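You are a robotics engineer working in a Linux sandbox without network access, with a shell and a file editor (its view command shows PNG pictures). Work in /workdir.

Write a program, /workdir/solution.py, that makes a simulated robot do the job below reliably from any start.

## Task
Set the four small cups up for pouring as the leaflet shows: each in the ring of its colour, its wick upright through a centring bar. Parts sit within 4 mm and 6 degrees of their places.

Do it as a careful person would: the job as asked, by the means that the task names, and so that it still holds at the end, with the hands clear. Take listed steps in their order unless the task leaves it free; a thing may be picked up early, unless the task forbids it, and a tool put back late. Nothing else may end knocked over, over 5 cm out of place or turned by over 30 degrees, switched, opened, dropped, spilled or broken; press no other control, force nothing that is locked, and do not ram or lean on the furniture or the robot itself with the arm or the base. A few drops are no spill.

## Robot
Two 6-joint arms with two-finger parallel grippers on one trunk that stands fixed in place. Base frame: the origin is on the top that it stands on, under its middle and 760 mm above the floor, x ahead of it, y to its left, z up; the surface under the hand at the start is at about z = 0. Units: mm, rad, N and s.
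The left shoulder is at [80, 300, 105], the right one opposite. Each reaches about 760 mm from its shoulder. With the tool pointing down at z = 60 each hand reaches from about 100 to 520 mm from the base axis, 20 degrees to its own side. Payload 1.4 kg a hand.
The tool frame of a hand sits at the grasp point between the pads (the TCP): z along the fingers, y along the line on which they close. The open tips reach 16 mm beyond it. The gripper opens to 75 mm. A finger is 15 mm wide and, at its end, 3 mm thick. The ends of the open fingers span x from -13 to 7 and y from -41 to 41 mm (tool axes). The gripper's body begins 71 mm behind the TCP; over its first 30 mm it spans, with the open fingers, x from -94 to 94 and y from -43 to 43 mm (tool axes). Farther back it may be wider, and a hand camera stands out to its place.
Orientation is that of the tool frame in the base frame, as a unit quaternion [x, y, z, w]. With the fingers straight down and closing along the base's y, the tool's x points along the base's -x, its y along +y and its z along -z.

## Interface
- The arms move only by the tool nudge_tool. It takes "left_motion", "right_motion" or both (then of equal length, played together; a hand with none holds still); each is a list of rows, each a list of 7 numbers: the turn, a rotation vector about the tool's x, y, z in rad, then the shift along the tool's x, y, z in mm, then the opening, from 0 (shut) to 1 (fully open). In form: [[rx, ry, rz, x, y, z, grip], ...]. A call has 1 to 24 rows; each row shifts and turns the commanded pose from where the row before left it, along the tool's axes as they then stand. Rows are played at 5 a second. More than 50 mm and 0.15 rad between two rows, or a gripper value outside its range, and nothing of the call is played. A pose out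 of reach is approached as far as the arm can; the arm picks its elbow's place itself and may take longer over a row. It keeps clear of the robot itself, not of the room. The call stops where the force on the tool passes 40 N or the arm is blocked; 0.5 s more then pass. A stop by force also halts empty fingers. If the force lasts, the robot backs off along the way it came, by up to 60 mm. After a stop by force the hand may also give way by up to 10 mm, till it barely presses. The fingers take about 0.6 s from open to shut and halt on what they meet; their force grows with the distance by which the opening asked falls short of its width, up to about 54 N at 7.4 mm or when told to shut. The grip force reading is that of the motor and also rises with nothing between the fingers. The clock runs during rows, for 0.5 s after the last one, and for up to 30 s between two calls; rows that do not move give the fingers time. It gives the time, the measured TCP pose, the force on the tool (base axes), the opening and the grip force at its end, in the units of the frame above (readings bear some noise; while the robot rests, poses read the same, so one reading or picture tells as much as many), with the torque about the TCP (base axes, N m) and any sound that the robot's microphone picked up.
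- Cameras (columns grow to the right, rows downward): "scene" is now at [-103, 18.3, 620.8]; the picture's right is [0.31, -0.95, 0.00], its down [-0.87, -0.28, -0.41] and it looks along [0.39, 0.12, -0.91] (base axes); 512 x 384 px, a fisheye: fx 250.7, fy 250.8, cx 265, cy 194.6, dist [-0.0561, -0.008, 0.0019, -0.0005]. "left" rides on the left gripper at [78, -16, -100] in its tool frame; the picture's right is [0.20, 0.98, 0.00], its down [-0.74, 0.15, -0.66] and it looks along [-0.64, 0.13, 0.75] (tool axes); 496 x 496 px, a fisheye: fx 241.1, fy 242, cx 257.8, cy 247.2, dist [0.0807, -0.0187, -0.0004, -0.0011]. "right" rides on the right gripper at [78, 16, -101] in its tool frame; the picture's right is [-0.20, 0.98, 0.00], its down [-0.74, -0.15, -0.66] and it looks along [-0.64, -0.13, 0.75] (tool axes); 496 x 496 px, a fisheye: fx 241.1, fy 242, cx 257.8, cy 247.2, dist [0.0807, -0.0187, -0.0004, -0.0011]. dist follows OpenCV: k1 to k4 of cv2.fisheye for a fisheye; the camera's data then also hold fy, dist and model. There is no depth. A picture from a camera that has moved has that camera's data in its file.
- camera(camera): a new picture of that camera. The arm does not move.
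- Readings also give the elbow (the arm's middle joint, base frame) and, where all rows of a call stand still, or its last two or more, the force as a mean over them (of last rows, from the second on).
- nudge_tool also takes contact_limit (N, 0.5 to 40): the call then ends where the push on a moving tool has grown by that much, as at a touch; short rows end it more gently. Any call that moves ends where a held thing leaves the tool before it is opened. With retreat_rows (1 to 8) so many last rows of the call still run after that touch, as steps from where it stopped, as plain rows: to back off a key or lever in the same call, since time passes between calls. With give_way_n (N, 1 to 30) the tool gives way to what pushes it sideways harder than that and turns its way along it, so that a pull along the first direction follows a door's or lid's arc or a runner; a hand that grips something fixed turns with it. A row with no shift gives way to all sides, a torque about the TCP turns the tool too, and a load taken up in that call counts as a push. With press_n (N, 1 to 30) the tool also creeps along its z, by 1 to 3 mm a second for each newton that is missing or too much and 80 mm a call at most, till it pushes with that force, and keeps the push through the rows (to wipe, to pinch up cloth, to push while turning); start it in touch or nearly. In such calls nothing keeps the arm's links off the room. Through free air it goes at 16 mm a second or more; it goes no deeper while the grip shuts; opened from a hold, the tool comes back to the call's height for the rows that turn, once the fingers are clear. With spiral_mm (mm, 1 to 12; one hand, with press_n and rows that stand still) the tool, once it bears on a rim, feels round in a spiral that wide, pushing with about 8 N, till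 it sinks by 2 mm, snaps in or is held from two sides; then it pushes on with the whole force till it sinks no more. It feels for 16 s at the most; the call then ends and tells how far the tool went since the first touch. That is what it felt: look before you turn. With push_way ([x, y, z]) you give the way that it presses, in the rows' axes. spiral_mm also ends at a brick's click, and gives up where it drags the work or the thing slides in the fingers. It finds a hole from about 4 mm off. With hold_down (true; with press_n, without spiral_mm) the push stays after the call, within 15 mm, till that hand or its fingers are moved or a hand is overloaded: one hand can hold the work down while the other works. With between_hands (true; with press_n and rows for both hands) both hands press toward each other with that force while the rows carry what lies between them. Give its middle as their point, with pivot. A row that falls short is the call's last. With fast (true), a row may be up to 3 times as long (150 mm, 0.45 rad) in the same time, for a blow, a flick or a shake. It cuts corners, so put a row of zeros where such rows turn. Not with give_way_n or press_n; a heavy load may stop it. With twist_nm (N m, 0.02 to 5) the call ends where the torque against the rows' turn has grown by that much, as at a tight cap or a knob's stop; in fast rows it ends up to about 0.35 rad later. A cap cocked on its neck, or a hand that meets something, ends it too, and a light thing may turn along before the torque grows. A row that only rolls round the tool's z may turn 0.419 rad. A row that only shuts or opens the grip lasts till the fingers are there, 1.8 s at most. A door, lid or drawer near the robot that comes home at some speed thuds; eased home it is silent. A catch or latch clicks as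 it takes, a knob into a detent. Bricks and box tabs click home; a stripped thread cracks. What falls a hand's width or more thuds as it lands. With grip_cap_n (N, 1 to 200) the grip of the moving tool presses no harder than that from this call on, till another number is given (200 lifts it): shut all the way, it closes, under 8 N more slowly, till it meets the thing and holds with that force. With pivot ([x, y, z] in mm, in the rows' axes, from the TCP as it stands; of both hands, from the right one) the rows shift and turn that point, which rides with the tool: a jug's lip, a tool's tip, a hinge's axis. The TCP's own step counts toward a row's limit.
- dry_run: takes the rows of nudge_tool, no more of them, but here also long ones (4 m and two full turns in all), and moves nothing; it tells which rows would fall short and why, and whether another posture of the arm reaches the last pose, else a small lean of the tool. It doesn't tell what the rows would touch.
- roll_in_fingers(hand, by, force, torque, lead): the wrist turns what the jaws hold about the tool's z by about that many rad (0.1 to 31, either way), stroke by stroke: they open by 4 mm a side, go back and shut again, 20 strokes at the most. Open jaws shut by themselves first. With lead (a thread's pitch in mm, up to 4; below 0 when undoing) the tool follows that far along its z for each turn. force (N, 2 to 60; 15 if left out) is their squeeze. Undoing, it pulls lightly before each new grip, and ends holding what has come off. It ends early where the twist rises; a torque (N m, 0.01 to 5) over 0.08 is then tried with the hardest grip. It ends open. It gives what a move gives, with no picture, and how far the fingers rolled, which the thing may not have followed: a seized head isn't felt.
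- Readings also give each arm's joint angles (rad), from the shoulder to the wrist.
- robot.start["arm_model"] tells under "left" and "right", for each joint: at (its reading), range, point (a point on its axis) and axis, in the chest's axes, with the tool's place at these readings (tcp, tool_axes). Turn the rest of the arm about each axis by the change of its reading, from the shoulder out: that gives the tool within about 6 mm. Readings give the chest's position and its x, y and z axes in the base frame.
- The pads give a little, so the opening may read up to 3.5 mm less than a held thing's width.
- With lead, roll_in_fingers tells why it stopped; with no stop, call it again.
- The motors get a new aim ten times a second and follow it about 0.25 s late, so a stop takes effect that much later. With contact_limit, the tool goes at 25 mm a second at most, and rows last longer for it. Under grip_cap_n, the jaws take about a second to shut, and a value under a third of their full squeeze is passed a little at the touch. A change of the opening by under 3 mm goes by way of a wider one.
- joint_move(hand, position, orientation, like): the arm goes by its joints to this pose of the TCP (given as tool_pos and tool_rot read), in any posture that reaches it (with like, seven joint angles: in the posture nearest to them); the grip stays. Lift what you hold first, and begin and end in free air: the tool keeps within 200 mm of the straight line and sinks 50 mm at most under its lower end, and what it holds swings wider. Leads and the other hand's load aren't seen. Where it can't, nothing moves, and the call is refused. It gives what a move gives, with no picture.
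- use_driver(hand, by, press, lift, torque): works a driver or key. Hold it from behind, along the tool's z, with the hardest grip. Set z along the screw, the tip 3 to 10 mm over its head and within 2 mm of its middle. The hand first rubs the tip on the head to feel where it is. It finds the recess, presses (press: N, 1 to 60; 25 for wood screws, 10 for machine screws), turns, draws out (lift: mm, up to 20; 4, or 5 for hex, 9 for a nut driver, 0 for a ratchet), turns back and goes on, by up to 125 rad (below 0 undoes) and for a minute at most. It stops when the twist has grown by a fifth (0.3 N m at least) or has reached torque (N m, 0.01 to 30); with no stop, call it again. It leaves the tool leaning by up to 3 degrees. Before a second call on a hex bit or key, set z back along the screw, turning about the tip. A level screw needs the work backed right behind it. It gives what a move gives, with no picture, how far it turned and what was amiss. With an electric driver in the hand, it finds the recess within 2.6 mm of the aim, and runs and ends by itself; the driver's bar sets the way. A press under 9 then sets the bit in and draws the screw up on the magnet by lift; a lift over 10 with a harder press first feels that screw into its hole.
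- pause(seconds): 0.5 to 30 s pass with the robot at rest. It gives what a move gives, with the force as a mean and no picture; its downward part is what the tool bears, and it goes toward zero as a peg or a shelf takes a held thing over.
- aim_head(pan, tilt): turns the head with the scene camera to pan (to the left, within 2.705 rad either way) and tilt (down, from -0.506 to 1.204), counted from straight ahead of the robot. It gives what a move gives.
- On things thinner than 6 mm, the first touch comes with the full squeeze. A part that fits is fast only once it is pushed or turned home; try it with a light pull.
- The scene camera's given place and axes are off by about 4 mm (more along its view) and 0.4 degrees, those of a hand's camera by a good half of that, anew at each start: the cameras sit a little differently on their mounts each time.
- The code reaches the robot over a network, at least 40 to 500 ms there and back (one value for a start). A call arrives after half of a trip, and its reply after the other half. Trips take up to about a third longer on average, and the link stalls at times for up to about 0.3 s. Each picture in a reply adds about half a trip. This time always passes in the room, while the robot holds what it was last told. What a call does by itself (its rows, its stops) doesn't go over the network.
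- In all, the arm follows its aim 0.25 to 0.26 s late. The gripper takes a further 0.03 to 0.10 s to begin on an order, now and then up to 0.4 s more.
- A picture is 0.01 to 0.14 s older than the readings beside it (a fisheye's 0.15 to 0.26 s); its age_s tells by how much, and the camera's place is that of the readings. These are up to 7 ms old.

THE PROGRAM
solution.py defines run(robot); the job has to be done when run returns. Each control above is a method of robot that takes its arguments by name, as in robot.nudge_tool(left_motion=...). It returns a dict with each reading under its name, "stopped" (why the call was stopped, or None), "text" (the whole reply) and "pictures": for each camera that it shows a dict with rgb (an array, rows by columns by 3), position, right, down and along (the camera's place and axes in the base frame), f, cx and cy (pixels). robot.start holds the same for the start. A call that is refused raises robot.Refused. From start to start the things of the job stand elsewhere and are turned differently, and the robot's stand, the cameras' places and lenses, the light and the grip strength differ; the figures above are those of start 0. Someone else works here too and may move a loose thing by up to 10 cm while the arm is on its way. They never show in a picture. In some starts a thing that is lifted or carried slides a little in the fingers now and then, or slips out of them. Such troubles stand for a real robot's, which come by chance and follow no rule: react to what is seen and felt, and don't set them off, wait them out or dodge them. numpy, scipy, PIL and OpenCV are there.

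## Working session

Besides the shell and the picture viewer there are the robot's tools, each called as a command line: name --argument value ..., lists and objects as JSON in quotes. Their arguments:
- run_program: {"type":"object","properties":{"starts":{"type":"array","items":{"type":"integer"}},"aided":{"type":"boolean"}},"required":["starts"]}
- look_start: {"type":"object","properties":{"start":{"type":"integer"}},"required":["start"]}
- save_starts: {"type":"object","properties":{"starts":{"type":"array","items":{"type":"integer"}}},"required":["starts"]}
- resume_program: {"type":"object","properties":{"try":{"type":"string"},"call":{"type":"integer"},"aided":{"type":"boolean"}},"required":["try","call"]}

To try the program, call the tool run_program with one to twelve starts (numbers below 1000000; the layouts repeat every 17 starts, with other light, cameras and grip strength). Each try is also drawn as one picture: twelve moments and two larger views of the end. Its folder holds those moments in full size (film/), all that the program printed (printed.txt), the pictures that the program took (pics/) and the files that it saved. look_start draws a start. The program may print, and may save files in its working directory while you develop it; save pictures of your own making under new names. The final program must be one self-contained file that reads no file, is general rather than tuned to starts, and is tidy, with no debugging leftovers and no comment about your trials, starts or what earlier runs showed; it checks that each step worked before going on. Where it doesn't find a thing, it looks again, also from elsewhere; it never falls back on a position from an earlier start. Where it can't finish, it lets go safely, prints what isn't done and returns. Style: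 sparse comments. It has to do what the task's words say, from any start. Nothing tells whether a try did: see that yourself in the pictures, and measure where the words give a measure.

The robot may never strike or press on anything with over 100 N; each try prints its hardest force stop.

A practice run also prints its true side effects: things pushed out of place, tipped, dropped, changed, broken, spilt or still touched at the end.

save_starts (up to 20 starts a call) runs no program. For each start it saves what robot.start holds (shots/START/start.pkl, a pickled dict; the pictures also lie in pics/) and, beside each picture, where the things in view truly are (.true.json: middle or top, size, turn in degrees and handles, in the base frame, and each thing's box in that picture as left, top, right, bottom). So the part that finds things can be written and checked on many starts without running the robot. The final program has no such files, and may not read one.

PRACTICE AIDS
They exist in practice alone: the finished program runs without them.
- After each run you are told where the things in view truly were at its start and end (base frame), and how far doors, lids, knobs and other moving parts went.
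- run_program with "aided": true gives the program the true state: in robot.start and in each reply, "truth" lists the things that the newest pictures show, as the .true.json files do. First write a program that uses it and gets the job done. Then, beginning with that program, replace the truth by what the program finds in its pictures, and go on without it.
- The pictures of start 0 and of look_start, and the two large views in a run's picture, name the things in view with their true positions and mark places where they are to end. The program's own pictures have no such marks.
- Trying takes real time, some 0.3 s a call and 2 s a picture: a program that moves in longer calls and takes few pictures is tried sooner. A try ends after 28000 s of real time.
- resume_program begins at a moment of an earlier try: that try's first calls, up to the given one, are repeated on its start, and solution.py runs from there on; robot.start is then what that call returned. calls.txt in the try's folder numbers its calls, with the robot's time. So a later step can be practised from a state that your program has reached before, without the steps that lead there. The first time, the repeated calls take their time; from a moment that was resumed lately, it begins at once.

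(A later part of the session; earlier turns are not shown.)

```bash
cd /workdir; cat src/b_view.py src/c_things.py
```

```text
# The hand cameras' mounts; by joint, the lead that a command needs over friction, bare and under load,
# and the share of that lead by which the drive gives.
MOUNTS = {"left": pose([-0.5991, -0.4881, 1.3039], [78.2, -16.2, -100.3]),
          "right": pose([-0.5147, -0.6330, 1.6901], [78.2, 16.2, -100.3])}
LEAD = np.array([[9, 4, 2, 24, 16, 17], [0, 25, 26, 15, 15, 0]]) / 1000
GIVE = np.array([-0.33, -0.04, -0.02, -0.05, -0.16, -0.1])
FULL = 75.0

# What the robot keeps apart: balls on the left hand (tool frame, with radii), and rods for the mast and its foot.
BALLS = np.array([[5, 42, 10, 4], [-13, 33, -24, 27], [-78, 49, -64, 20], [3, 64, -61, 6], [-84, 22, -91, 22]])
BALLS = np.vstack([BALLS, BALLS * [1, -1, 1, 1], [[-44, 0, -110, 36], [-42, 0, -174, 36], [83, -20, -116, 17]]])
MAST = [((36, 0, 0), (-195, 0, 600), 22), ((0, 0, 0), (0, 0, 23), 54)]
CAUTION = 10


def box(low, high, step):
    """Points on the faces of a box."""
    P = grid(*[np.linspace(a, b, int(np.ceil((b - a) / step)) + 1) for a, b in zip(low, high)])
    return P[((P == low) | (P == high)).any(1)]


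def hand_parts(hand, width):
    """Convex parts of a hand in its tool frame: two fingers, body, wrist and camera."""
    levels = np.array([16, 11, 6, 0, -7, -14, -22, -30, -38, -46, -54, -62.0])
    backs = np.interp(-levels, [-16, -6, 36, 62], [-3, -13, -47, -92])
    thick = np.interp(-levels, [-16, 14, 55], [3, 7, 24])
    finger = np.vstack([box((b, width / 2, z), (7, width / 2 + t, z), 9) for z, b, t in zip(levels, backs, thick)])
    wrist = np.vstack([circle(16) * 36 + [-44, 0, z] for z in range(-110, -230, -16)])
    camera = box((64, -31, -128), (96, -1, -94), 11) * [1, SIDE[hand], 1]
    return [finger, finger * [1, -1, 1], box((-94, -45, -101), (10, 45, -68), 14), wrist, camera]


# ---------------------------------------------------------------- pictures

class View:
    """A fisheye picture, its camera's pose, its colour maps and the pixels that nothing known hides."""

    def __init__(self, picture, T):
        self.T = T
        self.holes = []
        self.focal = np.array([picture["f"], picture["fy"]])
        self.middle = np.array([picture["cx"], picture["cy"]])
        self.lens = np.r_[picture["dist"][::-1], 1]
        self.rgb = cv2.GaussianBlur(picture["rgb"].astype(np.float32), (0, 0), 0.5)
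        light = self.rgb.mean(-1)
        self.open = cv2.erode(np.float32(cv2.blur(light, (9, 9)) > 6), np.ones((15, 15)))
        red, green, blue = cv2.split(self.rgb / (3 * light[..., None] + 30))
        a, b = red - green, green - blue
        around = cv2.medianBlur(np.uint8(light), 9).astype(np.float32)
        self.maps = {
            "green": ramp(b - a, 0.12, 0.22) * ramp(-a, 0, 0.04) * ramp(a + b, 0, 0.04),
            "orange": ramp(b, 0.125, 0.19) * ramp(a, -0.02, 0.02),
            "pink": ramp(a - b, 0.035, 0.08) * ramp(-b, -0.01, 0.015) * ramp(a, 0, 0.03) * ramp(-a, -0.26, -0.21),
            "blue": ramp(-a, 0.075, 0.13) * ramp(-b, 0, 0.03) * ramp(b - a, 0.01, 0.04),
            "pale": ramp(-np.hypot(a, b), -0.07, -0.035),
            "slate": ramp(-a - b, -0.04, 0.03),
            "wood": 16 * b,
            "wood spots": 16 * (b - cv2.blur(b, (25, 25))) * (a > 0) * (b > 0.06),
            "thin": 6 * np.abs(light - around) / (around + 20),
            "shade": -2 * np.log(light + 15),
        }

    @property
    def eye(self):
        return self.T[:3, 3]

    def project(self, P):
        c = (P - self.eye) @ self.T[:3, :3]
        r = np.hypot(c[..., 0], c[..., 1]) + 1e-9
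        t = np.arctan2(r, c[..., 2])
        t *= np.polyval(self.lens, np.minimum(t * t, 2))
        return self.middle + self.focal * c[..., :2] * (t / r)[..., None]

    def rays(self, uv):
        d = (uv - self.middle) / self.focal
        r = t = np.linalg.norm(d, axis=-1, keepdims=True) + 1e-9
        for _ in range(8):
            t = r / np.polyval(self.lens, t * t)
        return spin(self.T, np.concatenate([d * np.sin(t) / r, np.cos(t)], -1))

    def on_level(self, uv, z):
        rays = self.rays(uv)
        return self.eye + rays * ((z - self.eye[2]) / np.minimum(rays[..., 2], -0.02))[..., None]

    def sample(self, image, uv):
        image = self.maps[image] if isinstance(image, str) else image
        n = uv.size // 2
        table = np.resize(np.float32(uv), (n // 1024 + 1, 1024, 2))
        values = cv2.remap(image, table, None, cv2.INTER_LINEAR)
        return values.reshape((-1,) + image.shape[2:])[:n].reshape(uv.shape[:-1] + image.shape[2:])

    def probe(self, image, P):
        """An image's values at points in the room, and whether the points are in sight."""
        uv = self.project(P)
        return self.sample(image, uv), self.sample(self.open, uv) * ~self.buried(P)

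    def buried(self, P):
        """Whether points lie so deep in a round hole that its rim hides them."""
        hidden = np.zeros(P.shape[:-1], bool)
        for middle, radius in self.holes:
            depth = middle[2] - P[..., 2:]
            crossing = P + (self.eye - P) * depth / (self.eye[2] - P[..., 2:])
            hidden |= ((depth[..., 0] > 0) & (np.linalg.norm((P - middle)[..., :2], axis=-1) < radius + 0.5)
                       & (np.linalg.norm(crossing - middle, axis=-1) > radius - 1.5))
        return hidden

    def seen_from(self, T):
        view = copy(self)
        view.T = T
        return view

    def narrowed(self, share):
        """This view as if the room were widened along y, so that what is pressed to that share looks whole."""
        T = self.T.copy()
        T[1] *= [share, share, share, 1 / share]
        return self.seen_from(T)

    def without(self, parts, margin=2):
        """This view with the outlines of convex parts blanked."""
        view = copy(self)
        view.open = self.open.copy()
        for P in parts:
            P = P[(P - self.eye) @ self.T[:3, 2] > 5]
            if len(P) > 2:
                outline = cv2.convexHull(np.int32(np.round(self.project(P))))
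                cv2.fillConvexPoly(view.open, outline, 0)
                cv2.polylines(view.open, [outline], True, 0, 2 * margin)
        return view


def ridge(middle, left, right):
    """How far a colour stands out from both of its neighbours, as a share of their brightness."""
    return np.sqrt(np.maximum(dot(middle - left, middle - right), 0)) / ((left + right).mean(-1) / 2 + 25)


def find_edges(view, P, along, out, cue, reach):
    """For points on a model's edges: the picture's matching edge point, the normal and a weight."""
    uv = view.project(P)
    tangent = unit(view.project(P + 0.1 * along) - uv)
    normal = tangent[:, ::-1] * [1, -1]
    normal *= np.where(dot(view.project(P + 0.1 * out) - uv, normal) < 0, -1, 1)[:, None]
    steps = np.arange(-reach - 5, reach + 5.1, 0.5)
    line = uv[:, None] + steps[:, None] * normal[:, None]
    rgb = sum(view.sample(view.rgb, line + k * tangent[:, None]) for k in (-1, 0, 1)) / 3
    if cue == "ridge":
        half = np.clip(WICK_R * view.focal[0] / np.linalg.norm(P - view.eye, axis=1).mean(), 0.5, 3)
        rgb = gaussian_filter1d(rgb, half, axis=1)
        gap = int(2 * half + 3.5)
        response = strength = ridge(rgb, np.roll(rgb, gap, 1), np.roll(rgb, -gap, 1))
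    else:
        response = np.linalg.norm(gaussian_filter1d(rgb, 1.3, axis=1, order=1), axis=-1)
        strength = 5 * response / (rgb.mean((1, 2))[:, None] + 25)
    strength = strength / (strength + 0.08)
    if cue in view.maps:
        value = view.sample(cue, line)
        strength = strength * ramp(np.roll(value, 4, 1) - np.roll(value, -4, 1), 0.03, 0.35)
    before, after = np.roll(response, 1, 1), np.roll(response, -1, 1)
    clear = view.sample(view.open, line) > 0.9
    strength = strength * (response >= before) * (response > after) * (np.abs(steps) <= reach) * clear
    pick = np.arange(len(P)), np.argmax(strength * np.exp(-(steps / reach) ** 2), 1)
    fine = 0.25 * (before - after)[pick] / np.minimum((before + after - 2 * response)[pick], -1e-6)
    seen = clear[:, len(steps) // 2]
    return uv + normal * (steps[pick[1]] + np.clip(fine, -0.3, 0.3))[:, None], normal, strength[pick] * seen, seen


Fit = namedtuple("Fit", "T support seen information")


def fit_edges(sights, T, slack, pivot=None, reaches=(6, 4, 3, 2, 2)):
    """Fits a pose to edges in pictures.

    sights lists (thing, its pose in the fitted frame, view); slack is T's spread in mm and in degrees about pivot.
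    """
    pivot = apply(T, sights[0][0].middle) if pivot is None else pivot
    scale = np.r_[slack[:3], np.radians(slack[3:])]

    def moved(x):
        return about(pivot, pose((x * scale)[..., 3:], (x * scale)[..., :3])) @ T

    x = np.zeros(6)
    for reach in reaches:
        matches = []
        for thing, seat, view in sights:
            now = moved(x) @ seat
            for P, along, out, cue, weight in thing.edges(apply(inv(now), view.eye)):
                bare = ~view.buried(apply(now, P))
                if bare.any():
                    along, out = (spin(now, np.broadcast_to(v, P.shape)[bare]) for v in (along, out))
                    uv, normal, *rates = find_edges(view, apply(now, P[bare]), along, out, cue, reach)
                    weights = weight * np.linalg.norm(np.cross(along, unit(apply(now, P[bare]) - view.eye)), axis=1)
                    matches.append((view, apply(seat, P[bare]), uv, normal, weights * np.array([*rates, bare[bare]])))
        if not matches:
            return Fit(T, 0.0, 0.0, np.zeros((6, 6)))
        strength, seen, weights = np.hstack([match[-1] for match in matches])
        for _ in range(3):
            tries = moved(x + np.vstack([np.zeros(6), 1e-3 * np.eye(6)]))
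            errors = np.hstack([dot(view.project(apply(tries, P)) - uv, normal) for view, P, uv, normal, _ in matches])
            J = (errors[1:] - errors[0]) / 1e-3
            trust = strength / (1 + (errors[0] / (0.5 * reach)) ** 2) ** 2 / (0.35 * reach) ** 2
            information = (J * trust) @ J.T + np.eye(6)
            x = x - np.linalg.solve(information, (J * trust) @ errors[0] + x)
    support = (strength * np.exp(-errors[0] ** 2)).sum() / (seen.sum() + 1e-6)
    return Fit(moved(x), support, seen.sum() / weights.sum(), information / np.outer(scale, scale))


def fit_one(thing, views, T, slack, **options):
    return fit_edges([(thing, np.eye(4), view) for view in views], T, slack, **options)


def climb(thing, views, T, spread, rng, settle=lambda T: T, keep=120, rounds=9):
    """Improves the most promising of many poses by random steps; returns them best first, with scores."""
    def rate(T):
        return sum(thing.score(view, T) for view in views) / len(views) + thing.likelihood(T)

    T = T[np.argsort(-rate(T))[:keep]]
    for k in range(rounds):
        x = rng.normal(size=(len(T), 24, 6)) * (rng.random((len(T), 24, 6)) < 0.6) * spread * 0.78 ** k
        x[:, 0] = 0
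        tries = settle(about(apply(T, thing.middle)[:, None], pose(np.radians(x[..., 3:]), x[..., :3])) @ T[:, None])
        scores = rate(tries.reshape(-1, 4, 4)).reshape(len(T), -1)
        T, scores = tries[np.arange(len(T)), scores.argmax(1)], scores.max(1)
    order = np.argsort(-scores)
    return T[order], scores[order]


def propose(thing, view, near, radius, rng, settle, count):
    """Resting poses that put some point of a thing on pixels that look like it."""
    weight = np.clip(view.maps[thing.seed] - 0.25, 0, 0.5) * view.open
    uv = np.argwhere(weight > 0)[:, ::-1]
    close = np.linalg.norm(view.on_level(uv, thing.middle[2])[:, :2] - near[:2], axis=1) < radius + 60
    if not close.any():
        return np.zeros((0, 4, 4))
    chance = np.float64(weight[weight > 0][close])
    uv = rng.choice(uv[close], count, p=chance / chance.sum())
    T = turn(Z, rng.uniform(0, 360, count)) @ rng.choice(thing.rests, count)
    spots = rng.choice(thing.spots, count)[:, None]
    for _ in range(3):
        P = apply(T, spots)[:, 0]
        T[:, :3, 3] += view.on_level(uv, P[:, 2]) - P
        T = settle(T)
    return T[np.linalg.norm(apply(T, thing.middle)[:, :2] - near[:2], axis=1) < radius]
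# ---------------------------------------------------------------- things

def grasps_at(point, pitches, contact, price):
    """Tool poses in a thing's frame that put a point of the tool on a point of the thing, and their prices."""
    return tool_pose(point, 0, pitches) @ shift(-np.asarray(contact, float)), np.full(len(pitches), price)


def joined(*tables):
    return tuple(map(np.concatenate, zip(*tables)))


class Thing:
    """A model: middle, hull, resting poses, a coarse score in a picture and edges for a fine fit.

    A loose thing also has grasps with prices, turns that leave it the same, skews that closing jaws take up,
    openings before and after a grip, the grip's force, its place in a ring, the height to hover over that, the
    number and slant of the views that show it there, stays: ways to let go of it, each with how it then lies,
    and shifts from which fits of it in the fingers begin.
    """
    rests = np.eye(4)[None]
    turns = turn(Z, np.arange(0, 360, 15))
    spread = np.array([4, 4, 0, 8, 8, 10])
    sides, slant, skews, shifts = 1, 42, (0,), np.zeros((1, 3))
    T, sure, ring, tries = None, False, None, 0

    @property
    def centre(self):
        return apply(self.T, self.middle)

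    @property
    def outline(self):
        return apply(self.T, self.hull)

    def squared(self, T):
        """The pose of a leaning round thing, turned about its own axis until its y is level."""
        return T @ turn(Z, heading(T[2, :2])) if T[2, 2] < 0.995 and len(self.turns) > 2 else T

    def likelihood(self, T):
        up = T[..., 2, None, :3]
        return -0.06 * ramp(angle(up, self.rests[:, 2, :3]).min(-1), 0, 10)


def facing(T, view):
    """Round things turned about their own z so that x points toward the camera, and the camera in that frame."""
    eye = ((view.eye - T[:, :3, 3])[:, None] @ T[:, :3, :3])[:, 0]
    return T @ turn(Z, heading(eye)), np.c_[np.hypot(eye[:, 0], eye[:, 1]), np.zeros(len(eye)), eye[:, 2]]


class Jig(Thing):
    name, seed, middle, spread = "jig", "green", np.zeros(3), np.array([6, 6, 0, 0, 0, 5])
    rings = {colour: RING_STEP * np.array([*corner, 0]) for colour, corner in RINGS.items()}
    hull = box((-JIG_HALF, -JIG_HALF, -JIG_TOP), (JIG_HALF, JIG_HALF, 0), 64)
    spots = rings["green"] + circle(24) * (RING_R - 4)

    def score(self, view, T):
        found = [view.probe(colour, apply(T, at + circle(12) * (RING_R - 4))) for colour, at in self.rings.items()]
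        (inner, seen), (outer, also) = (view.probe("shade", apply(T, np.vstack([at + circle(10) * r for at in self.rings.values()])))
                                        for r in (POCKET_R - 3, POCKET_R + 5))
        pockets = (np.tanh(inner - outer) * seen * also).mean(-1)
        return 0.6 * np.mean([(value * seen).mean(-1) for value, seen in found], 0) + 0.5 * pockets

    def edges(self, eye):
        out, sides = circle(40), np.repeat([X, -X, Y, -Y], 12, 0)
        border = (JIG_HALF - 0.4) * (sides + np.cross(Z, sides) * np.tile(np.linspace(-0.85, 0.85, 12), 4)[:, None])
        groups = [(border - 0.4 * Z, np.cross(Z, sides), sides, None, 0.4)]
        for colour, at in self.rings.items():
            groups += [(at + out * RING_R, np.cross(Z, out), out if colour in ("orange", "green") else -out, "wood", 1.0),
                       (at + out * RIM_R - RIM_Z * Z, np.cross(Z, out), out, "shade", 0.3)]
        return groups


class Board(Thing):
    name, seed, middle, spread = "board", "slate", np.zeros(3), np.array([15, 15, 0, 0, 0, 8])
    hull = box((*-BOARD_HALF, -BOARD_TOP), (*BOARD_HALF, 0), 70)
    spots = grid(np.linspace(-0.8, 0.8, 5), np.linspace(-0.8, 0.8, 5), [0]) * [*BOARD_HALF, 0]
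    out = np.repeat([X, -X, Y, -Y], 14, 0)
    border = (out + np.cross(Z, out) * np.tile(np.linspace(-0.92, 0.92, 14), 4)[:, None]) * [*BOARD_HALF, 0]

    def score(self, view, T):
        inner, seen = view.probe("slate", apply(T, np.vstack([self.border[::2] - 7 * self.out[::2], self.spots])))
        outer, also = view.probe("slate", apply(T, self.border[::2] + 9 * self.out[::2]))
        return ((1.5 * inner - 0.5) * seen).mean(-1) - 0.7 * (outer * also).mean(-1)

    def edges(self, eye):
        return [(self.border, np.cross(Z, self.out), self.out, "slate", 1.0)]


class Cup(Thing):
    middle = CUP_H / 2 * Z
    taper = (CUP_MOUTH - CUP_FOOT) / CUP_H
    rests = turn(Y, [0, 0, 83, 83, 83, 180, 17, 57])
    hull = np.vstack([circle(20) * r + h * Z for r, h in
                      np.linspace((CUP_FOOT + 0.4, 0), (CUP_MOUTH + 0.4, CUP_H), 4)])
    spots = hull[20:60]
    bead = np.stack([np.roll(circle(24), k, 0) * r + h * Z for k in (0, 1) for r in (CUP_MOUTH - 1, CUP_MOUTH + 1)
                     for h in (CUP_H - 2, CUP_H)], 1)
    grasps, prices = joined(*[grasps_at(height * Z, np.arange(-180, 180, 7.5), [-3, 0, 0], price)
                              for height, price in ((47, 0), (36, 0.4), (22, 1.5))],
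                            grasps_at(40 * Z, np.arange(-75, 76, 7.5), [1, 0, 9], 2.5))
    opening, parting, force = FULL, FULL, 2.5
    place, hover = -POCKET * Z, POCKET + 12
    stays = [(R, R) for R in (np.eye(4), *turn(Z, np.arange(0, 360, 45)) @ turn(Y, 83))]
    least_score, least_support = 0.25, 0.44

    def __init__(self, colour):
        self.colour = self.seed = colour
        self.name = colour + " cup"

    def wall(self, degrees, height):
        out = spin(turn(Z, degrees), X)
        return out * (CUP_FOOT + self.taper * height)[..., None] + height[..., None] * Z, unit(out - self.taper * Z)

    def score(self, view, T):
        T, eye = facing(T, view)
        P, normal = self.wall(*grid([-70, -42, -14, 14, 42, 70], [5, 21, 38, 54]).T)
        tint, seen = view.probe(self.colour, apply(T, P))
        wall = np.maximum(dot(unit(eye[:, None] - P), normal), 0) * (tint - 0.45) * seen
        above = eye[:, 2, None, None] > CUP_H / 2
        P = np.vstack([circle(8), circle(3) * 0.4]) * np.where(above, CUP_MOUTH - 4, CUP_FOOT - 4) + above * CUP_H * Z
        pale, seen = view.probe("pale", apply(T, P))
        end = np.abs(unit(eye[:, None] - P)[..., 2]) * (pale - 0.6) * seen
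        return 2.5 * wall.mean(-1) + end.mean(-1) * np.where(above[:, 0, 0], 0.9, 0.5)

    def edges(self, eye):
        out = circle(44)
        along = np.cross(Z, out)
        limit = (CUP_FOOT + self.taper * eye[2]) / (np.hypot(*eye[:2]) + 1e-6)
        front = out @ unit(eye * [1, 1, 0]) > limit + 0.08
        back = out @ unit(eye * [1, 1, 0]) < limit - 0.08
        bead = out * CUP_MOUTH + (CUP_H - CUP_BEAD) * Z
        side = unit(np.cross(eye - bead, along))
        side *= np.sign(dot(side, out * np.sign(eye[2] - CUP_H) - front[:, None] * Z))[:, None]
        rim, foot = bead + CUP_BEAD * side, out * CUP_FOOT
        groups = [(rim[front], along[front], -side[front], self.colour, 1.0),
                  (foot[front], along[front], -Z, self.colour, 0.7)]
        if eye[2] > CUP_H:
            groups.append((rim[~front], along[~front], side[~front], None, 1.0))
        if eye[2] < 0:
            groups.append((foot[back], along[back], out[back], None, 0.7))
        if abs(limit) < 0.8:
            P, normal = self.wall(*grid(heading(eye) + np.degrees(np.arccos(limit)) * np.array([-1, 1]),
                                        np.linspace(4, 50, 9)).T)
            groups.append((P, unit(Z + self.taper * normal), normal, self.colour, 1.0))
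        return groups


class Wick(Thing):
    name, seed, middle = "wick", "thin", WICK_H / 2 * Z
    rests = turn(Y, [0, 0, 0, 95.7])
    spots = np.linspace(10, WICK_H, 20)[:, None] * Z
    hull = np.vstack([circle(12) * TAB_R, *[circle(3) * WICK_R + P for P in spots[::-2]]])
    grasps, prices = joined(grasps_at(73 * Z, np.arange(-30, 61, 5), [2, 0, 8], 0),
                            grasps_at(80 * Z, np.arange(-60, 61, 7.5), [2, 0, 11], 1),
                            grasps_at(28 * Z, np.r_[-80:-34:5, 35:81:5], [2, 0, 12.8], 1))
    opening, parting, force = 24, 20, 12
    sides, slant = 2, 62
    place, hover = (CUP_FLOOR - POCKET) * Z, CUP_H + 8
    stays = [(np.eye(4), np.eye(4))]
    least_score, least_support = 0.45, 0.45

    def score(self, view, T):
        T, eye = facing(T, view)
        stem = np.r_[np.linspace(12, WICK_H - 2, 12), WICK_H + 5, WICK_H + 9][:, None] * Z
        gap = (WICK_R + 2.2 * np.linalg.norm(eye, axis=1) / view.focal[0])[:, None, None] * Y
        middle, seen = view.probe(view.rgb, apply(T, stem))
        sides = [view.probe(view.rgb, apply(T, stem + k * gap))[0] for k in (-1, 1)]
        line = (np.tanh(ridge(middle, *sides) / 0.16) - 0.15) * seen
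        inner, seen = view.probe(view.rgb, apply(T, circle(8) * (TAB_R - 3)))
        outer = view.probe(view.rgb, apply(T, circle(8) * (TAB_R + 3)))[0]
        tab = np.tanh(np.linalg.norm(inner - outer, axis=-1) / (outer.mean(-1) + 25) / 0.2) * seen
        return 0.8 * line[:, :12].mean(-1) - 0.15 * line[:, 12:].mean(-1) + 0.35 * np.sort(tab)[:, :6].mean(-1)

    def edges(self, eye):
        across, out = unit(np.cross(eye, Z)), circle(24)
        return [(np.linspace(14, WICK_H - 3, 24)[:, None] * Z, Z, across, "ridge", 1.0),
                (WICK_H * Z[None] - unit(eye * [1, 1, 0]) * WICK_R / 2, across, Z, None, 3.0),
                (out * TAB_R + 0.3 * Z, np.cross(Z, out), out, None, 0.6)]


class Stub(Wick):
    """The end of a wick that stands out over its bar."""

    def edges(self, eye):
        stem, tip, _ = super().edges(eye)
        return [(np.linspace(WICK_H - 16, WICK_H - 3, 12)[:, None] * Z, *stem[1:]), tip]


class Bar(Thing):
    name, seed, middle = "bar", "wood spots", np.array([0, 0, 6.0])
    rests = turn(X, [0, 0, 0, 0, 90, 180])
    spots = grid(np.linspace(-34, 34, 18), [-3, 3], [7])
    profile = np.array([[-BAR_L, 0, BAR_H], [BAR_L, 0, BAR_H], [BAR_L, 0, BOSS_H], [BOSS_L, 0, BOSS_H],
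                        [BOSS_L, 0, 0], [-BOSS_L, 0, 0], [-BOSS_L, 0, BOSS_H], [-BAR_L, 0, BOSS_H]])
    hull = np.vstack([grid(np.linspace(-BAR_L, BAR_L, 9), [-BAR_W, BAR_W], [BOSS_H, BAR_H]),
                      grid(np.linspace(-BOSS_L, BOSS_L, 7), [-BAR_W, BAR_W], [0])])
    turns = turn(Z, [0, 180])
    grasps, prices = joined(*[grasps_at([5 + 8.5 * np.tan(np.radians(pitch)) + aside, 0, 2], [pitch],
                                        [7 if pitch >= 0 else 5.5, 0, 16 if pitch >= 0 else 18], abs(aside) / 12)
                              for pitch in np.arange(-10, 46, 5) for aside in (0, -14, 12, -28, 20)])
    edgewise = grasps_at([-3, 0, 1], np.arange(0, 41, 8), [7, 0, 16], 0.5)
    grasps, prices = joined((grasps, prices), *[(shift(6 * Z) @ R @ G, price) for R, (G, price) in zip(
        turn(X, -90) @ turns, [edgewise] * 2)])
    opening, parting, force = 32, 25, 15
    skews, shifts = (0, -15, 15), grid([-2, 0, 2], [0], [-3, 0])
    place, hover = (CUP_H - POCKET - BOSS_H) * Z, WICK_H + CUP_FLOOR + BOSS_H - CUP_H + 9
    stays = [(R @ turn(X, tip), R) for R in turn(Z, np.arange(0, 360, 30)) for tip in (0, 33)]
    least_score, least_support = 0.5, 0.42

    def score(self, view, T):
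        eye = unit(((view.eye - apply(T, self.middle))[:, None] @ T[:, :3, :3]))
        across = unit(np.cross(eye, X))
        blur = 1.6 * np.linalg.norm(view.eye - T[:, :3, 3], axis=1)[:, None, None] / view.focal[0] + 0.5
        half = (np.abs(across) @ [0, BAR_W, 4.8])[..., None]
        axis = np.linspace(-32, 32, 8)[:, None] * X + 6.3 * Z
        ends = np.array([[-1], [1]]) * X
        stretch = blur / np.maximum(np.linalg.norm(eye[..., 1:], axis=-1, keepdims=True), 0.3) + 3 * np.abs(eye[..., :1])
        steps = []
        for P, out, gap in ((axis + across * half, across, blur), (axis - across * half, -across, blur),
                            (ends * BAR_L + 7 * Z, ends, stretch)):
            inner, seen = view.probe("wood", apply(T, P - gap * out))
            outer, also = view.probe("wood", apply(T, P + gap * out))
            steps.append((np.tanh(2 * (inner - outer)) * seen * also).mean(-1))
        face = np.where(eye[..., 2:] > 0, BAR_H, 0) * Z
        shade, seen = view.probe("shade", apply(T, face + np.array([0, -10, 10])[:, None] * X))
        hole = np.tanh(shade[:, 0] - shade[:, 1:].max(-1)) * seen.min(-1) * ramp(np.abs(eye[:, 0, 2]), 0.1, 0.4)
        return 0.2 * (steps[0] + steps[1]) + 0.2 * np.minimum(steps[0], steps[1]) + 0.25 * steps[2] + 0.3 * hole

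    def edges(self, eye):
        corners = self.profile
        runs = np.roll(corners, -1, 0) - corners
        normals = unit(np.cross(runs, Y))
        lines = [(corner + k * BAR_W * Y, run, normal, k * Y)
                 for corner, run, normal in zip(corners, runs, normals) for k in (-1, 1)]
        lines += [(corners[i] - BAR_W * Y, 2 * BAR_W * Y, normals[i], normals[i - 1]) for i in (0, 1, 2, 4, 5, 7)]
        rows = []
        for start, run, first, second in lines:
            count = int(np.ceil(np.linalg.norm(run) / 3.5))
            rows += [(start + run * (i + 0.5) / count, unit(run), first, second) for i in range(count)]
        P, along, first, second = np.swapaxes(rows, 0, 1)
        sight = unit(eye - P)
        way = np.abs(P + np.arange(2, 20, 2)[:, None, None] * sight - BAR_H * Z)
        sunk = (P + np.arange(2, 20, 2)[:, None, None] * sight)[..., 2] < BAR_H
        hidden = (sunk & (way[..., 1] < BAR_W) & (way[..., 0] < BAR_L)
                  & (way[..., 2] < np.where(way[..., 0] < BOSS_L, BAR_H, BAR_H - BOSS_H))).any(0)
        one, two = dot(sight, first), dot(sight, second)
        outline = (one * two < 0) & ~hidden
        crease = (np.minimum(one, two) > 0.2) & ~hidden
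        out = circle(14)
        groups = [(P[outline], along[outline], (first + second)[outline], cue, weight) for cue, weight in (("wood", 0.3), (None, 0.7))]
        groups.append((P[crease], along[crease], first[crease], None, 0.3))
        if abs(unit(eye - self.middle)[2]) > 0.25:
            hole, near = out * HOLE_R + BAR_H * Z if eye[2] > 0 else out * FUNNEL_R, out @ unit(eye * [1, 1, 0]) > -0.1
            groups += [(hole[~near], np.cross(Z, out[~near]), out[~near], "shade", 0.8),
                       (hole[near], np.cross(Z, out[near]), -out[near], "wood", 0.8)]
        return groups


class Fingers(Thing):
    """The outer edges and ends of the open fingers, by which a camera's place on its hand is found."""
    middle = np.zeros(3)
    edge = np.linspace([8.4, 38.6, 13], [8.4, 43.2, -12], 12)
    end = np.array([[5.6, 39.0, 16]])

    def edges(self, eye):
        along = unit(self.edge[-1] - self.edge[0])
        return [group for k in (1, -1) for group in (
            (self.edge * [1, k, 1], along * [1, k, 1], k * Y, "shade", 1.0),
            (self.end * [1, k, 1], Y, Z, "shade", 4.0))]
```

```bash
cd /workdir; cat dev/x43.py dev/x44.py dev/x45.py dev/x42.py; cat dev/exp19.py; cat dev/rl.py; cat dev/wrap.py
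```

```text
"""candidate bench on explore pictures"""
from x42 import *
from multiprocessing import Pool
def job(name):
    r=Run(name); L=all_truth(r); out=[]
    cal=[int(l[1:4]) for l in open(r.dir+'/trace.txt') if 'CALIBRATED' in l][0]
    for n in [n for n in r.looks if n>cal]:
        W=r.world(n); v=r.views(n)[1]
        for t in W.wicks+W.bars: t.T,t.sure=None,False
        W.level(v,v.on_level(v.middle,0)); vv=v.without([o.outline for o in W.known() if o.sure])
        for th in (W.wicks[0],W.bars[0]):
            for k,(T,score) in enumerate(W.candidates(th,vv,v.eye,450)[:10]):
                if score<.3: continue
                f=W.refine(th,[vv],T); c=apply(f.T,th.middle); e,t=nearest(L,th,f.T)
                out.append(dict(run=name,n=n,kind=th.name,k=k,score=score,after=th.score(vv,f.T[None])[0],sup=f.support,seen=f.seen,T=f.T,T0=T,c=c,dist=np.linalg.norm(c-v.eye),slant=angle(v.eye-c,Z),
                  tilt=angle(f.T[:3,2],Z),e=e,true=t,ok=bool(W.plausible(c)),drop=(W.settler(th)(f.T)-f.T)[2,3],clutter=lookup(W.clutter,c),depth=lookup(W.depth,c),onjig=W.on_jig(type('t',(),dict(centre=c))),floor=W.floor))
    return out
if __name__=='__main__':
    R=sum(Pool(2).map(job,[os.path.basename(d) for d in sorted(glob.glob('/workdir/runs/'+sys.argv[1]))],1),[]); pickle.dump(R,open('cand.pkl','wb')); print(len(R))
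from x42 import *
R=pickle.load(open('cand.pkl','rb'))
for x in R: x['tp']=x['e']<32 and abs(x['tilt']-x['true']['tilt'])<12; x['near']=x['e']<45
if __name__=='__main__':
  for kind in ('wick','bar'):
    C=[x for x in R if x['kind']==kind and x['ok'] and x['seen']>.5]
    for nm,S in (('TP',[x for x in C if x['tp']]),('FP up',[x for x in C if not x['near'] and x['tilt']<8]),('FP other',[x for x in C if not x['near'] and x['tilt']>=8]),('near',[x for x in C if x['near'] and not x['tp']])):
        P=[5,25,50,75] if nm=='TP' else [50,90,98,100]
        print(kind,nm,len(S),*[f"{k} {np.percentile([x[k] for x in S],P)}" for k in ('score','after','sup')])
    for lo,hi in ((0,250),(250,300),(300,350),(350,400),(400,600)):
        S=[x for x in C if x['tp'] and lo<x['dist']<hi]; F=[x for x in C if not x['near'] and lo<x['dist']<hi]
        if S: print('   ',lo,len(S),'TP',*[np.percentile([x[k] for x in S],[10,50]) for k in ('score','sup')],'FP',len(F),*[np.percentile([x[k] for x in F],[90,100]) for k in ('score','sup')])
  F=sorted([x for x in R if x['ok'] and x['seen']>.5 and not x['near']],key=lambda x:-x['sup']-x['score']*.7)
  ims=[]; runs={}
  for kind in ('wick','bar'):
    done=[]
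    for x in [x for x in F if x['kind']==kind]:
        if any(y['run']==x['run'] and np.linalg.norm(x['c']-y['c'])<25 for y in done): continue
        done.append(x); r=runs.setdefault(x['run'],Run(x['run']))
        ims.append(label(label(crop(r.views(x['n'])[1],Wick() if kind=='wick' else Bar(),x['T'],150,1.5),f"{x['score']:.2f} {x['sup']:.2f} t{x['tilt']:.0f} d{x['dist']:.0f}"),f"{x['c'][0]:.0f},{x['c'][1]:.0f} cl{x['clutter']:.0f}",145))
        if len(done)==14: break
  mont(ims,7,'/workdir/dev/m.png',1)
from x44 import *
runs={}; key=None
for x in R:
    if (x['run'],x['n'])!=key:
        key=x['run'],x['n']; r=runs.setdefault(x['run'],Run(x['run'])); v=r.views(x['n'])[1]; W=r.world(x['n'])
    x['off']=min(np.linalg.norm(np.maximum(np.abs(apply(inv(b.T),x['c'])[:2])-BOARD_HALF,0)) for b in W.boards)
    if x['kind']!='wick': continue
    T,eye=facing(x['T'][None],v); T=T[0]; px=np.linalg.norm(eye)/v.focal[0]
    stem=np.linspace(14,WICK_H-3,16)[:,None]*Z; g=(WICK_R+2.2*px)*Y
    m,l,rr=(v.probe(v.rgb,apply(T,stem+k*g))[0] for k in (0,-1,1))
    ext=np.array([WICK_H+5,WICK_H+9,WICK_H+13])[:,None]*Z; e=[v.probe(v.rgb,apply(T,ext+k*g))[0] for k in (0,-1,1)]
    tab=v.probe(v.rgb,apply(T,circle(10)*6))[0]; out=v.probe(v.rgb,apply(T,circle(10)*14))[0]
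    x['f']=dict(light=np.median(m.mean(1)),pol=np.median((m.mean(1)+15)/((l+rr).mean(1)/2+15)),pale=v.probe('pale',apply(T,stem))[0].mean(),
      wood=v.probe('wood',apply(T,stem))[0].mean(),side=np.median(np.linalg.norm(l-rr,axis=1)/((l+rr).mean(1)/2+25)),cont=ridge(*e).mean()/(ridge(m,l,rr).mean()+.02),
      tabpale=v.probe('pale',apply(T,circle(10)*6))[0].mean(),tabl=tab.mean(),tabc=np.median(np.linalg.norm(tab-out,axis=1))/(out.mean()+25),outvar=out.std(0).mean()/(out.mean()+25),
      rel=np.median(m.mean(1))/np.percentile(v.rgb.mean(-1)[v.open>0],70))
pickle.dump(R,open('cand.pkl','wb'))
C=[x for x in R if x['kind']=='wick' and x['ok'] and x['seen']>.5 and x['sup']>.45]
TP=[x for x in C if x['tp']]; FP=[x for x in C if not x['near']]
for k in TP[0]['f']: print(f'{k:8s}',np.percentile([x['f'][k] for x in TP],[1,5,50,95,99]),np.percentile([x['f'][k] for x in FP],[5,25,50,75,95]))
print(np.percentile([x['tilt'] for x in TP],[50,90,100]),np.percentile([x['off'] for x in TP],[50,90,100]),np.percentile([x['drop'] for x in TP],[0,50,100]))
from rl import *
def all_truth(r):
    L=[]
    for l in r.looks.values():
        for t in l['truth'] or []:
            if not any(t['name']==u['name'] and np.linalg.norm(np.subtract(t['centre'],u['centre']))<8 for u in L): L.append(t)
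    return L
if __name__=='__main__':
  for d in sorted(glob.glob('/workdir/runs/'+sys.argv[1])):
    r=Run(os.path.basename(d)); L=all_truth(r); F=r.L['found']; s=''
    cal=[int(l[1:4]) for l in open(d+'/trace.txt') if 'CALIBRATED' in l][0]
    for th,(T,sure,ring) in zip(r.world(0).loose,F['loose']):
        if not sure: s+=' '+th.name[0]+':none'; continue
        e,t=nearest(L,th,T)
        if e>28 or abs(angle(T[:3,2],Z)-t['tilt'])>25: s+=f" {th.name[:3]}:{apply(T,th.middle).round()} e{e:.0f} t{angle(T[:3,2],Z):.0f}/{t['tilt']}"
    print(d[-3:],'looks',sum(cal<n<=r.L['found_n'] for n in r.looks),'boards',len(F['boards']),s,open(d+'/trace.txt').read().split('\n')[-2][-25:][:14])
def _work(self):
    view = self.survey()
    self.calibrate()
    self.explore(self.world.loose)
    _L['found'] = _snap(); _L['found_n'] = _S['n']
    self.world.map_clutter(view.seen_from(self.head_error @ view.T))
    for t in self.world.wicks + self.world.bars: t.T, t.sure = None, False
    World.search = lambda *a: False
    self.explore(self.world.wicks + self.world.bars, 8)
Job.work = _work
Job.clear_hands = lambda s: None
from util import *
import os
class Run:
    def __init__(s,name):
        s.dir=glob.glob(f'/workdir/runs/{name}')[0]; s.L=pickle.load(open(s.dir+'/log.pkl','rb'))
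        s.calls=s.L['calls']; s.looks={l['n']:l for l in s.L['looks']}; s.start=s.L['start']
        s.files=dict(zip([i+1 for i,c in enumerate(s.calls) if c[0]=='camera'],sorted(glob.glob(s.dir+'/pics/*.png'))[3:]))
    def pic(s,n):
        name,k,r=s.calls[n-1]; c=k['camera']; p=dict(r['pictures'][c])
        p['rgb']=cv2.imread(s.files[n])[...,::-1].copy(); return p
    def views(s,n):
        l=s.looks[n]
        if l['hand']=='scene':
            v=View(s.pic(n),l['T']); R=type('R',(),dict(start=s.start))
            return v,v.without([P for h,q in zip(HANDS,l['joints']) for P in Arm(R,h).outline(q)])
        v=View(s.pic(n),l['tool']@l['mount'])
        return v,v.without([apply(l['tool'],P) for P in hand_parts(l['hand'],l['width'])[:4]],3)
    def world(s,n):
        l=s.looks[n] if n else s.L['end']; W=World([Chain(s.start,h).base for h in HANDS]); W.jig.T=l['jig']; W.floor=l.get('floor',l['boards'][0][2,3]-9)
        for T in l['boards']: b=Board(); b.T=T.copy(); W.boards.append(b)
        for t,x in zip(W.loose,l['loose']): t.T,t.sure,t.ring=x[:3]
        W.held=None if l['held'] is None else W.loose[l['held']]
        W.clutter=np.float32(s.L['clutter'])*15; W.depth=CELL*cv2.distanceTransform(np.uint8(W.clutter>0),cv2.DIST_L2,3)
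        return W
    def img(s,n):
        im=s.pic(n)['rgb']; return label(np.ascontiguousarray(im[::-1,::-1] if im.shape[0]==496 else im),str(n),20)
if __name__=='__main__':
    r=Run(sys.argv[1]); ns=list(map(int,sys.argv[2:])); mont([r.img(n) for n in ns],min(len(ns),3),'/workdir/dev/m.png',1 if len(ns)<7 else .8)
# ================= development logging only
import pickle as _pk, time as _tm, traceback as _tb
CHEAT = False; MAXCALLS = 900
np.set_printoptions(precision=1, suppress=True, linewidth=200)
_L = dict(calls=[], looks=[], fits=[]); _S = dict(n=0, t=0, job=None, truth=None); _TR = []
_NAMES = {'small casting cup': Cup, 'short waxed wick': Wick, 'wick centring bar': Bar}
def _say(*a): _TR.append(f"[{_S['n']:3d} {_S['t']:5.0f}] " + ' '.join(map(str, a)))
def _strip(r):
    r = dict(r); r['pictures'] = {k: {a: b for a, b in p.items() if a != 'rgb'} for k, p in (r.get('pictures') or {}).items()}
    return r
class _Spy:
    def __init__(s, robot): s.r = robot; s.start = robot.start; s.Refused = robot.Refused
    def __getattr__(s, name):
        f = getattr(s.r, name)
        def call(**k):
            if _S['n'] > MAXCALLS: raise RuntimeError('dev call limit')
            reply = f(**k); _S['n'] += 1; _S['t'] = reply.get('time_s', _S['t']) or 0
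            if name == 'camera': _S['truth'] = reply.get('truth')
            _L['calls'].append((name, k, _strip(reply)))
            if reply.get('stopped'): _say('!! STOPPED', reply['stopped'])
            for line in reply.get('text', '').split('\n'):
                if any(w in line.lower() for w in ('sound', 'short', 'heard', 'thud')) and 'waxed' not in line: _say('!! TEXT', line[:200])
            return reply
        return call
def _tag(t):
    w = _S['job'].world
    return t.name if isinstance(t, (Cup, Jig)) else t.name + str([x for x in (w.wicks, w.bars, w.boards, [t]) if t in x][0].index(t))
def _vs(t, T=None):
    T = t.T if T is None else T
    if T is None: return ''
    c = apply(T, t.middle); s = f'at {c} tilt {angle(T[:3, 2], Z):.0f} yaw {heading(T[:3, 0]):.0f}'
    tr = [x for x in _S['truth'] or [] if _NAMES.get(x['name']) is type(t) or (isinstance(t, Jig) and x['name'] == 'pouring jig')]
    if tr:
        x = min(tr, key=lambda x: np.linalg.norm(np.array(x['centre']) - c))
        s += f" | err {c - x['centre'] - (14 * Z if isinstance(t, Jig) else 0)} true tilt {x.get('tilt')} yaw {x.get('yaw')}"
    return s
def _snap():
    j = _S['job']; w = j.world
    return dict(floor=w.floor, jig=w.jig.T, boards=[b.T for b in w.boards], loose=[(t.T, t.sure, t.ring) for t in w.loose],
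                held=w.loose.index(w.held) if w.held else None, seat=j.seat, taken=j.taken)
def _hook(cls, name, before=None, after=None):
    f = getattr(cls, name)
    def g(*a, **k):
        if before: before(*a, **k)
        r = f(*a, **k)
        if after: after(r, *a, **k)
        return r
    setattr(cls, name, g)
_fe = fit_edges
def fit_edges(*a, **k):
    r = _S['fit'] = _fe(*a, **k); _S.setdefault('all', []).append(r); return r
def _last(): f = _S.get('fit'); return f'sup {f.support:.2f} seen {f.seen:.2f}' if f else ''
def _desc(p):
    if p.cost == np.inf: return 'no plan'
    q, m = p.arm.solve(p.tool)
    return f"{p.arm.hand} c{p.cost:.1f} {p.tool[:3, 3]} lean {angle(p.tool[:3, 2], -Z):.0f} j6 {np.degrees(q[4]):.0f} j7 {np.degrees(q[5]):.0f} m{m:.2f} final={p.final}"
_search = World.search
def _cheat(s, t, view, near, radius):
    if isinstance(t, Cup) or not _S['truth']: return _search(s, t, view, near, radius)
    for x in sorted([x for x in _S['truth'] if _NAMES.get(x['name']) is type(t)], key=lambda x: np.linalg.norm(x['centre'] - near)):
        c = np.array(x['centre'], float)
        if np.linalg.norm(c - view.eye) > 420 or any(o.sure and type(o) is type(t) and np.linalg.norm(o.centre - c) < 14 for o in s.known(t)): continue
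        Ts = [shift(c) @ turn(Z, x['yaw']) @ turn(a, x['tilt']) @ shift(-t.middle) for a in ((X, -X, Y, -Y) if x['tilt'] > 2 else (X,))]
        t.T = Ts[0]; v = s.toward(t, view)
        f = max([s.refine(t, [v], s.nudged(t, [v], T)) for T in Ts], key=lambda f: f.support)
        t.T, t.sure = (f.T if np.linalg.norm(apply(f.T, t.middle) - c) < 14 else Ts[0]), True
        return True
    return False
if CHEAT: World.search = _cheat
_hook(Job, '__init__', after=lambda r, s, *a: _S.update(job=s))
_hook(Arm, 'look', after=lambda r, s: _L['looks'].append(dict(n=_S['n'], hand=s.hand, tool=s.tool, mount=s.mount, width=s.width, errors=s.errors, reading=s.reading, command=s.command, truth=_S['truth'], **_snap())))
_hook(Job, 'overview', after=lambda r, s: _L['looks'].append(dict(n=_S['n'], hand='scene', T=r.T, joints=[a.joints for a in s.arms], truth=_S['truth'], **_snap())))
_hook(World, 'refine', after=lambda r, *a: _S.update(fit=max(r, _S.get('best') or r, key=lambda f: f.support), best=max(r, _S.get('best') or r, key=lambda f: f.support)))
_hook(World, 'track', before=lambda *a, **k: _S.update(best=None), after=lambda r, s, t, v, *a, **k: _say('   track', _tag(t), bool(r), _last(), _vs(t)))
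_hook(World, 'search', after=lambda r, s, t, *a: _say('   search', _tag(t), r, _vs(t) if r else ''))
_hook(World, 'level', after=lambda r, s, *a: _say('   level', f'{s.floor:.1f}', _last()))
_hook(World, 'track_jig', after=lambda r, s, v: _say('   jig', r, _last(), _vs(s.jig)))
_hook(Job, 'feel', before=lambda *a: _S.update(all=[]), after=lambda r, s, arm, v: _say('   feel', 'sup', *[f'{f.support:.2f}' for f in _S['all']], f'w {arm.width:.1f} seat {s.seat[:3, 3]} z {s.seat[:3, 2] * 100}', _vs(s.world.held, arm.tool @ s.seat)))
_hook(Job, 'fetch', before=lambda s, pl, p: _say('FETCH', _tag(pl.thing), '->', pl.ring, _desc(p), _vs(pl.thing)))
_hook(Job, 'deliver', before=lambda s: _say('DELIVER'), after=lambda r, s: _say('  => ring', s.planner.thing.ring, 'in jig', apply(inv(s.world.jig.T), s.planner.thing.T[:3, 3])))
_hook(World, 'judge', after=lambda r, s, t, ring, v: _say('   judge', _tag(t), r, t.ring, len(v), 'in jig', apply(inv(s.place(t, ring)), t.centre) - t.middle, _last()))
_hook(Job, 'approach', after=lambda p, *a: _say('  approached', _desc(p)))
_hook(Job, 'explore', before=lambda s, w, *a: _say('EXPLORE', [_tag(t) for t in w if not t.sure]) if not all(t.sure for t in w) else 0)
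_hook(Job, 'recover', before=lambda s, *a: _say('RECOVER', _tb.format_exc().strip().split('\n')[-1]))
_hook(Job, 'calibrate', after=lambda r, s: _say('CALIBRATED', _vs(s.world.jig), '\n', *[a.errors * 1000 for a in s.arms]))
_hook(Arm, 'move', after=lambda r, s, *a, **k: _L.setdefault('moves', []).append((_S['n'], s.hand, s.command, s.reading, s.gains.copy(), s.motors_for(np.atleast_2d([l for l in a if len(l[0])][-1][0])[-1]) if any(len(l[0]) for l in a) else None, s.motors)))
_hook(Arm, 'aim', after=lambda r, s, T, p, *a, **k: _say('   aimed', s.miss(T, p)))
_hook(Arm, 'grip', after=lambda r, s, *a, **k: _say('   grip', round(a[0]), f'w {s.width:.1f}', 'f', _L['calls'][-1][2].get(s.hand + '_gripper_force')))
_run = run; _print = print
def print(*a): _say('PRINT', *a); _S['last'] = a
def run(robot):
    t0 = _tm.process_time()
    try: _run(_Spy(robot))
    except BaseException: _print(_tb.format_exc()[-(30 if _S['n'] > MAXCALLS else 900):])
    _print(*_S.get('last', ''))
    _say('END cpu', _tm.process_time() - t0)
    _L['start'] = _strip(robot.start); _L['end'] = _snap(); _L['clutter'] = np.uint8(_S['job'].world.clutter / 15)
    _pk.dump(_L, open('log.pkl', 'wb')); open('trace.txt', 'w').write('\n'.join(_TR) + '\n')
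```

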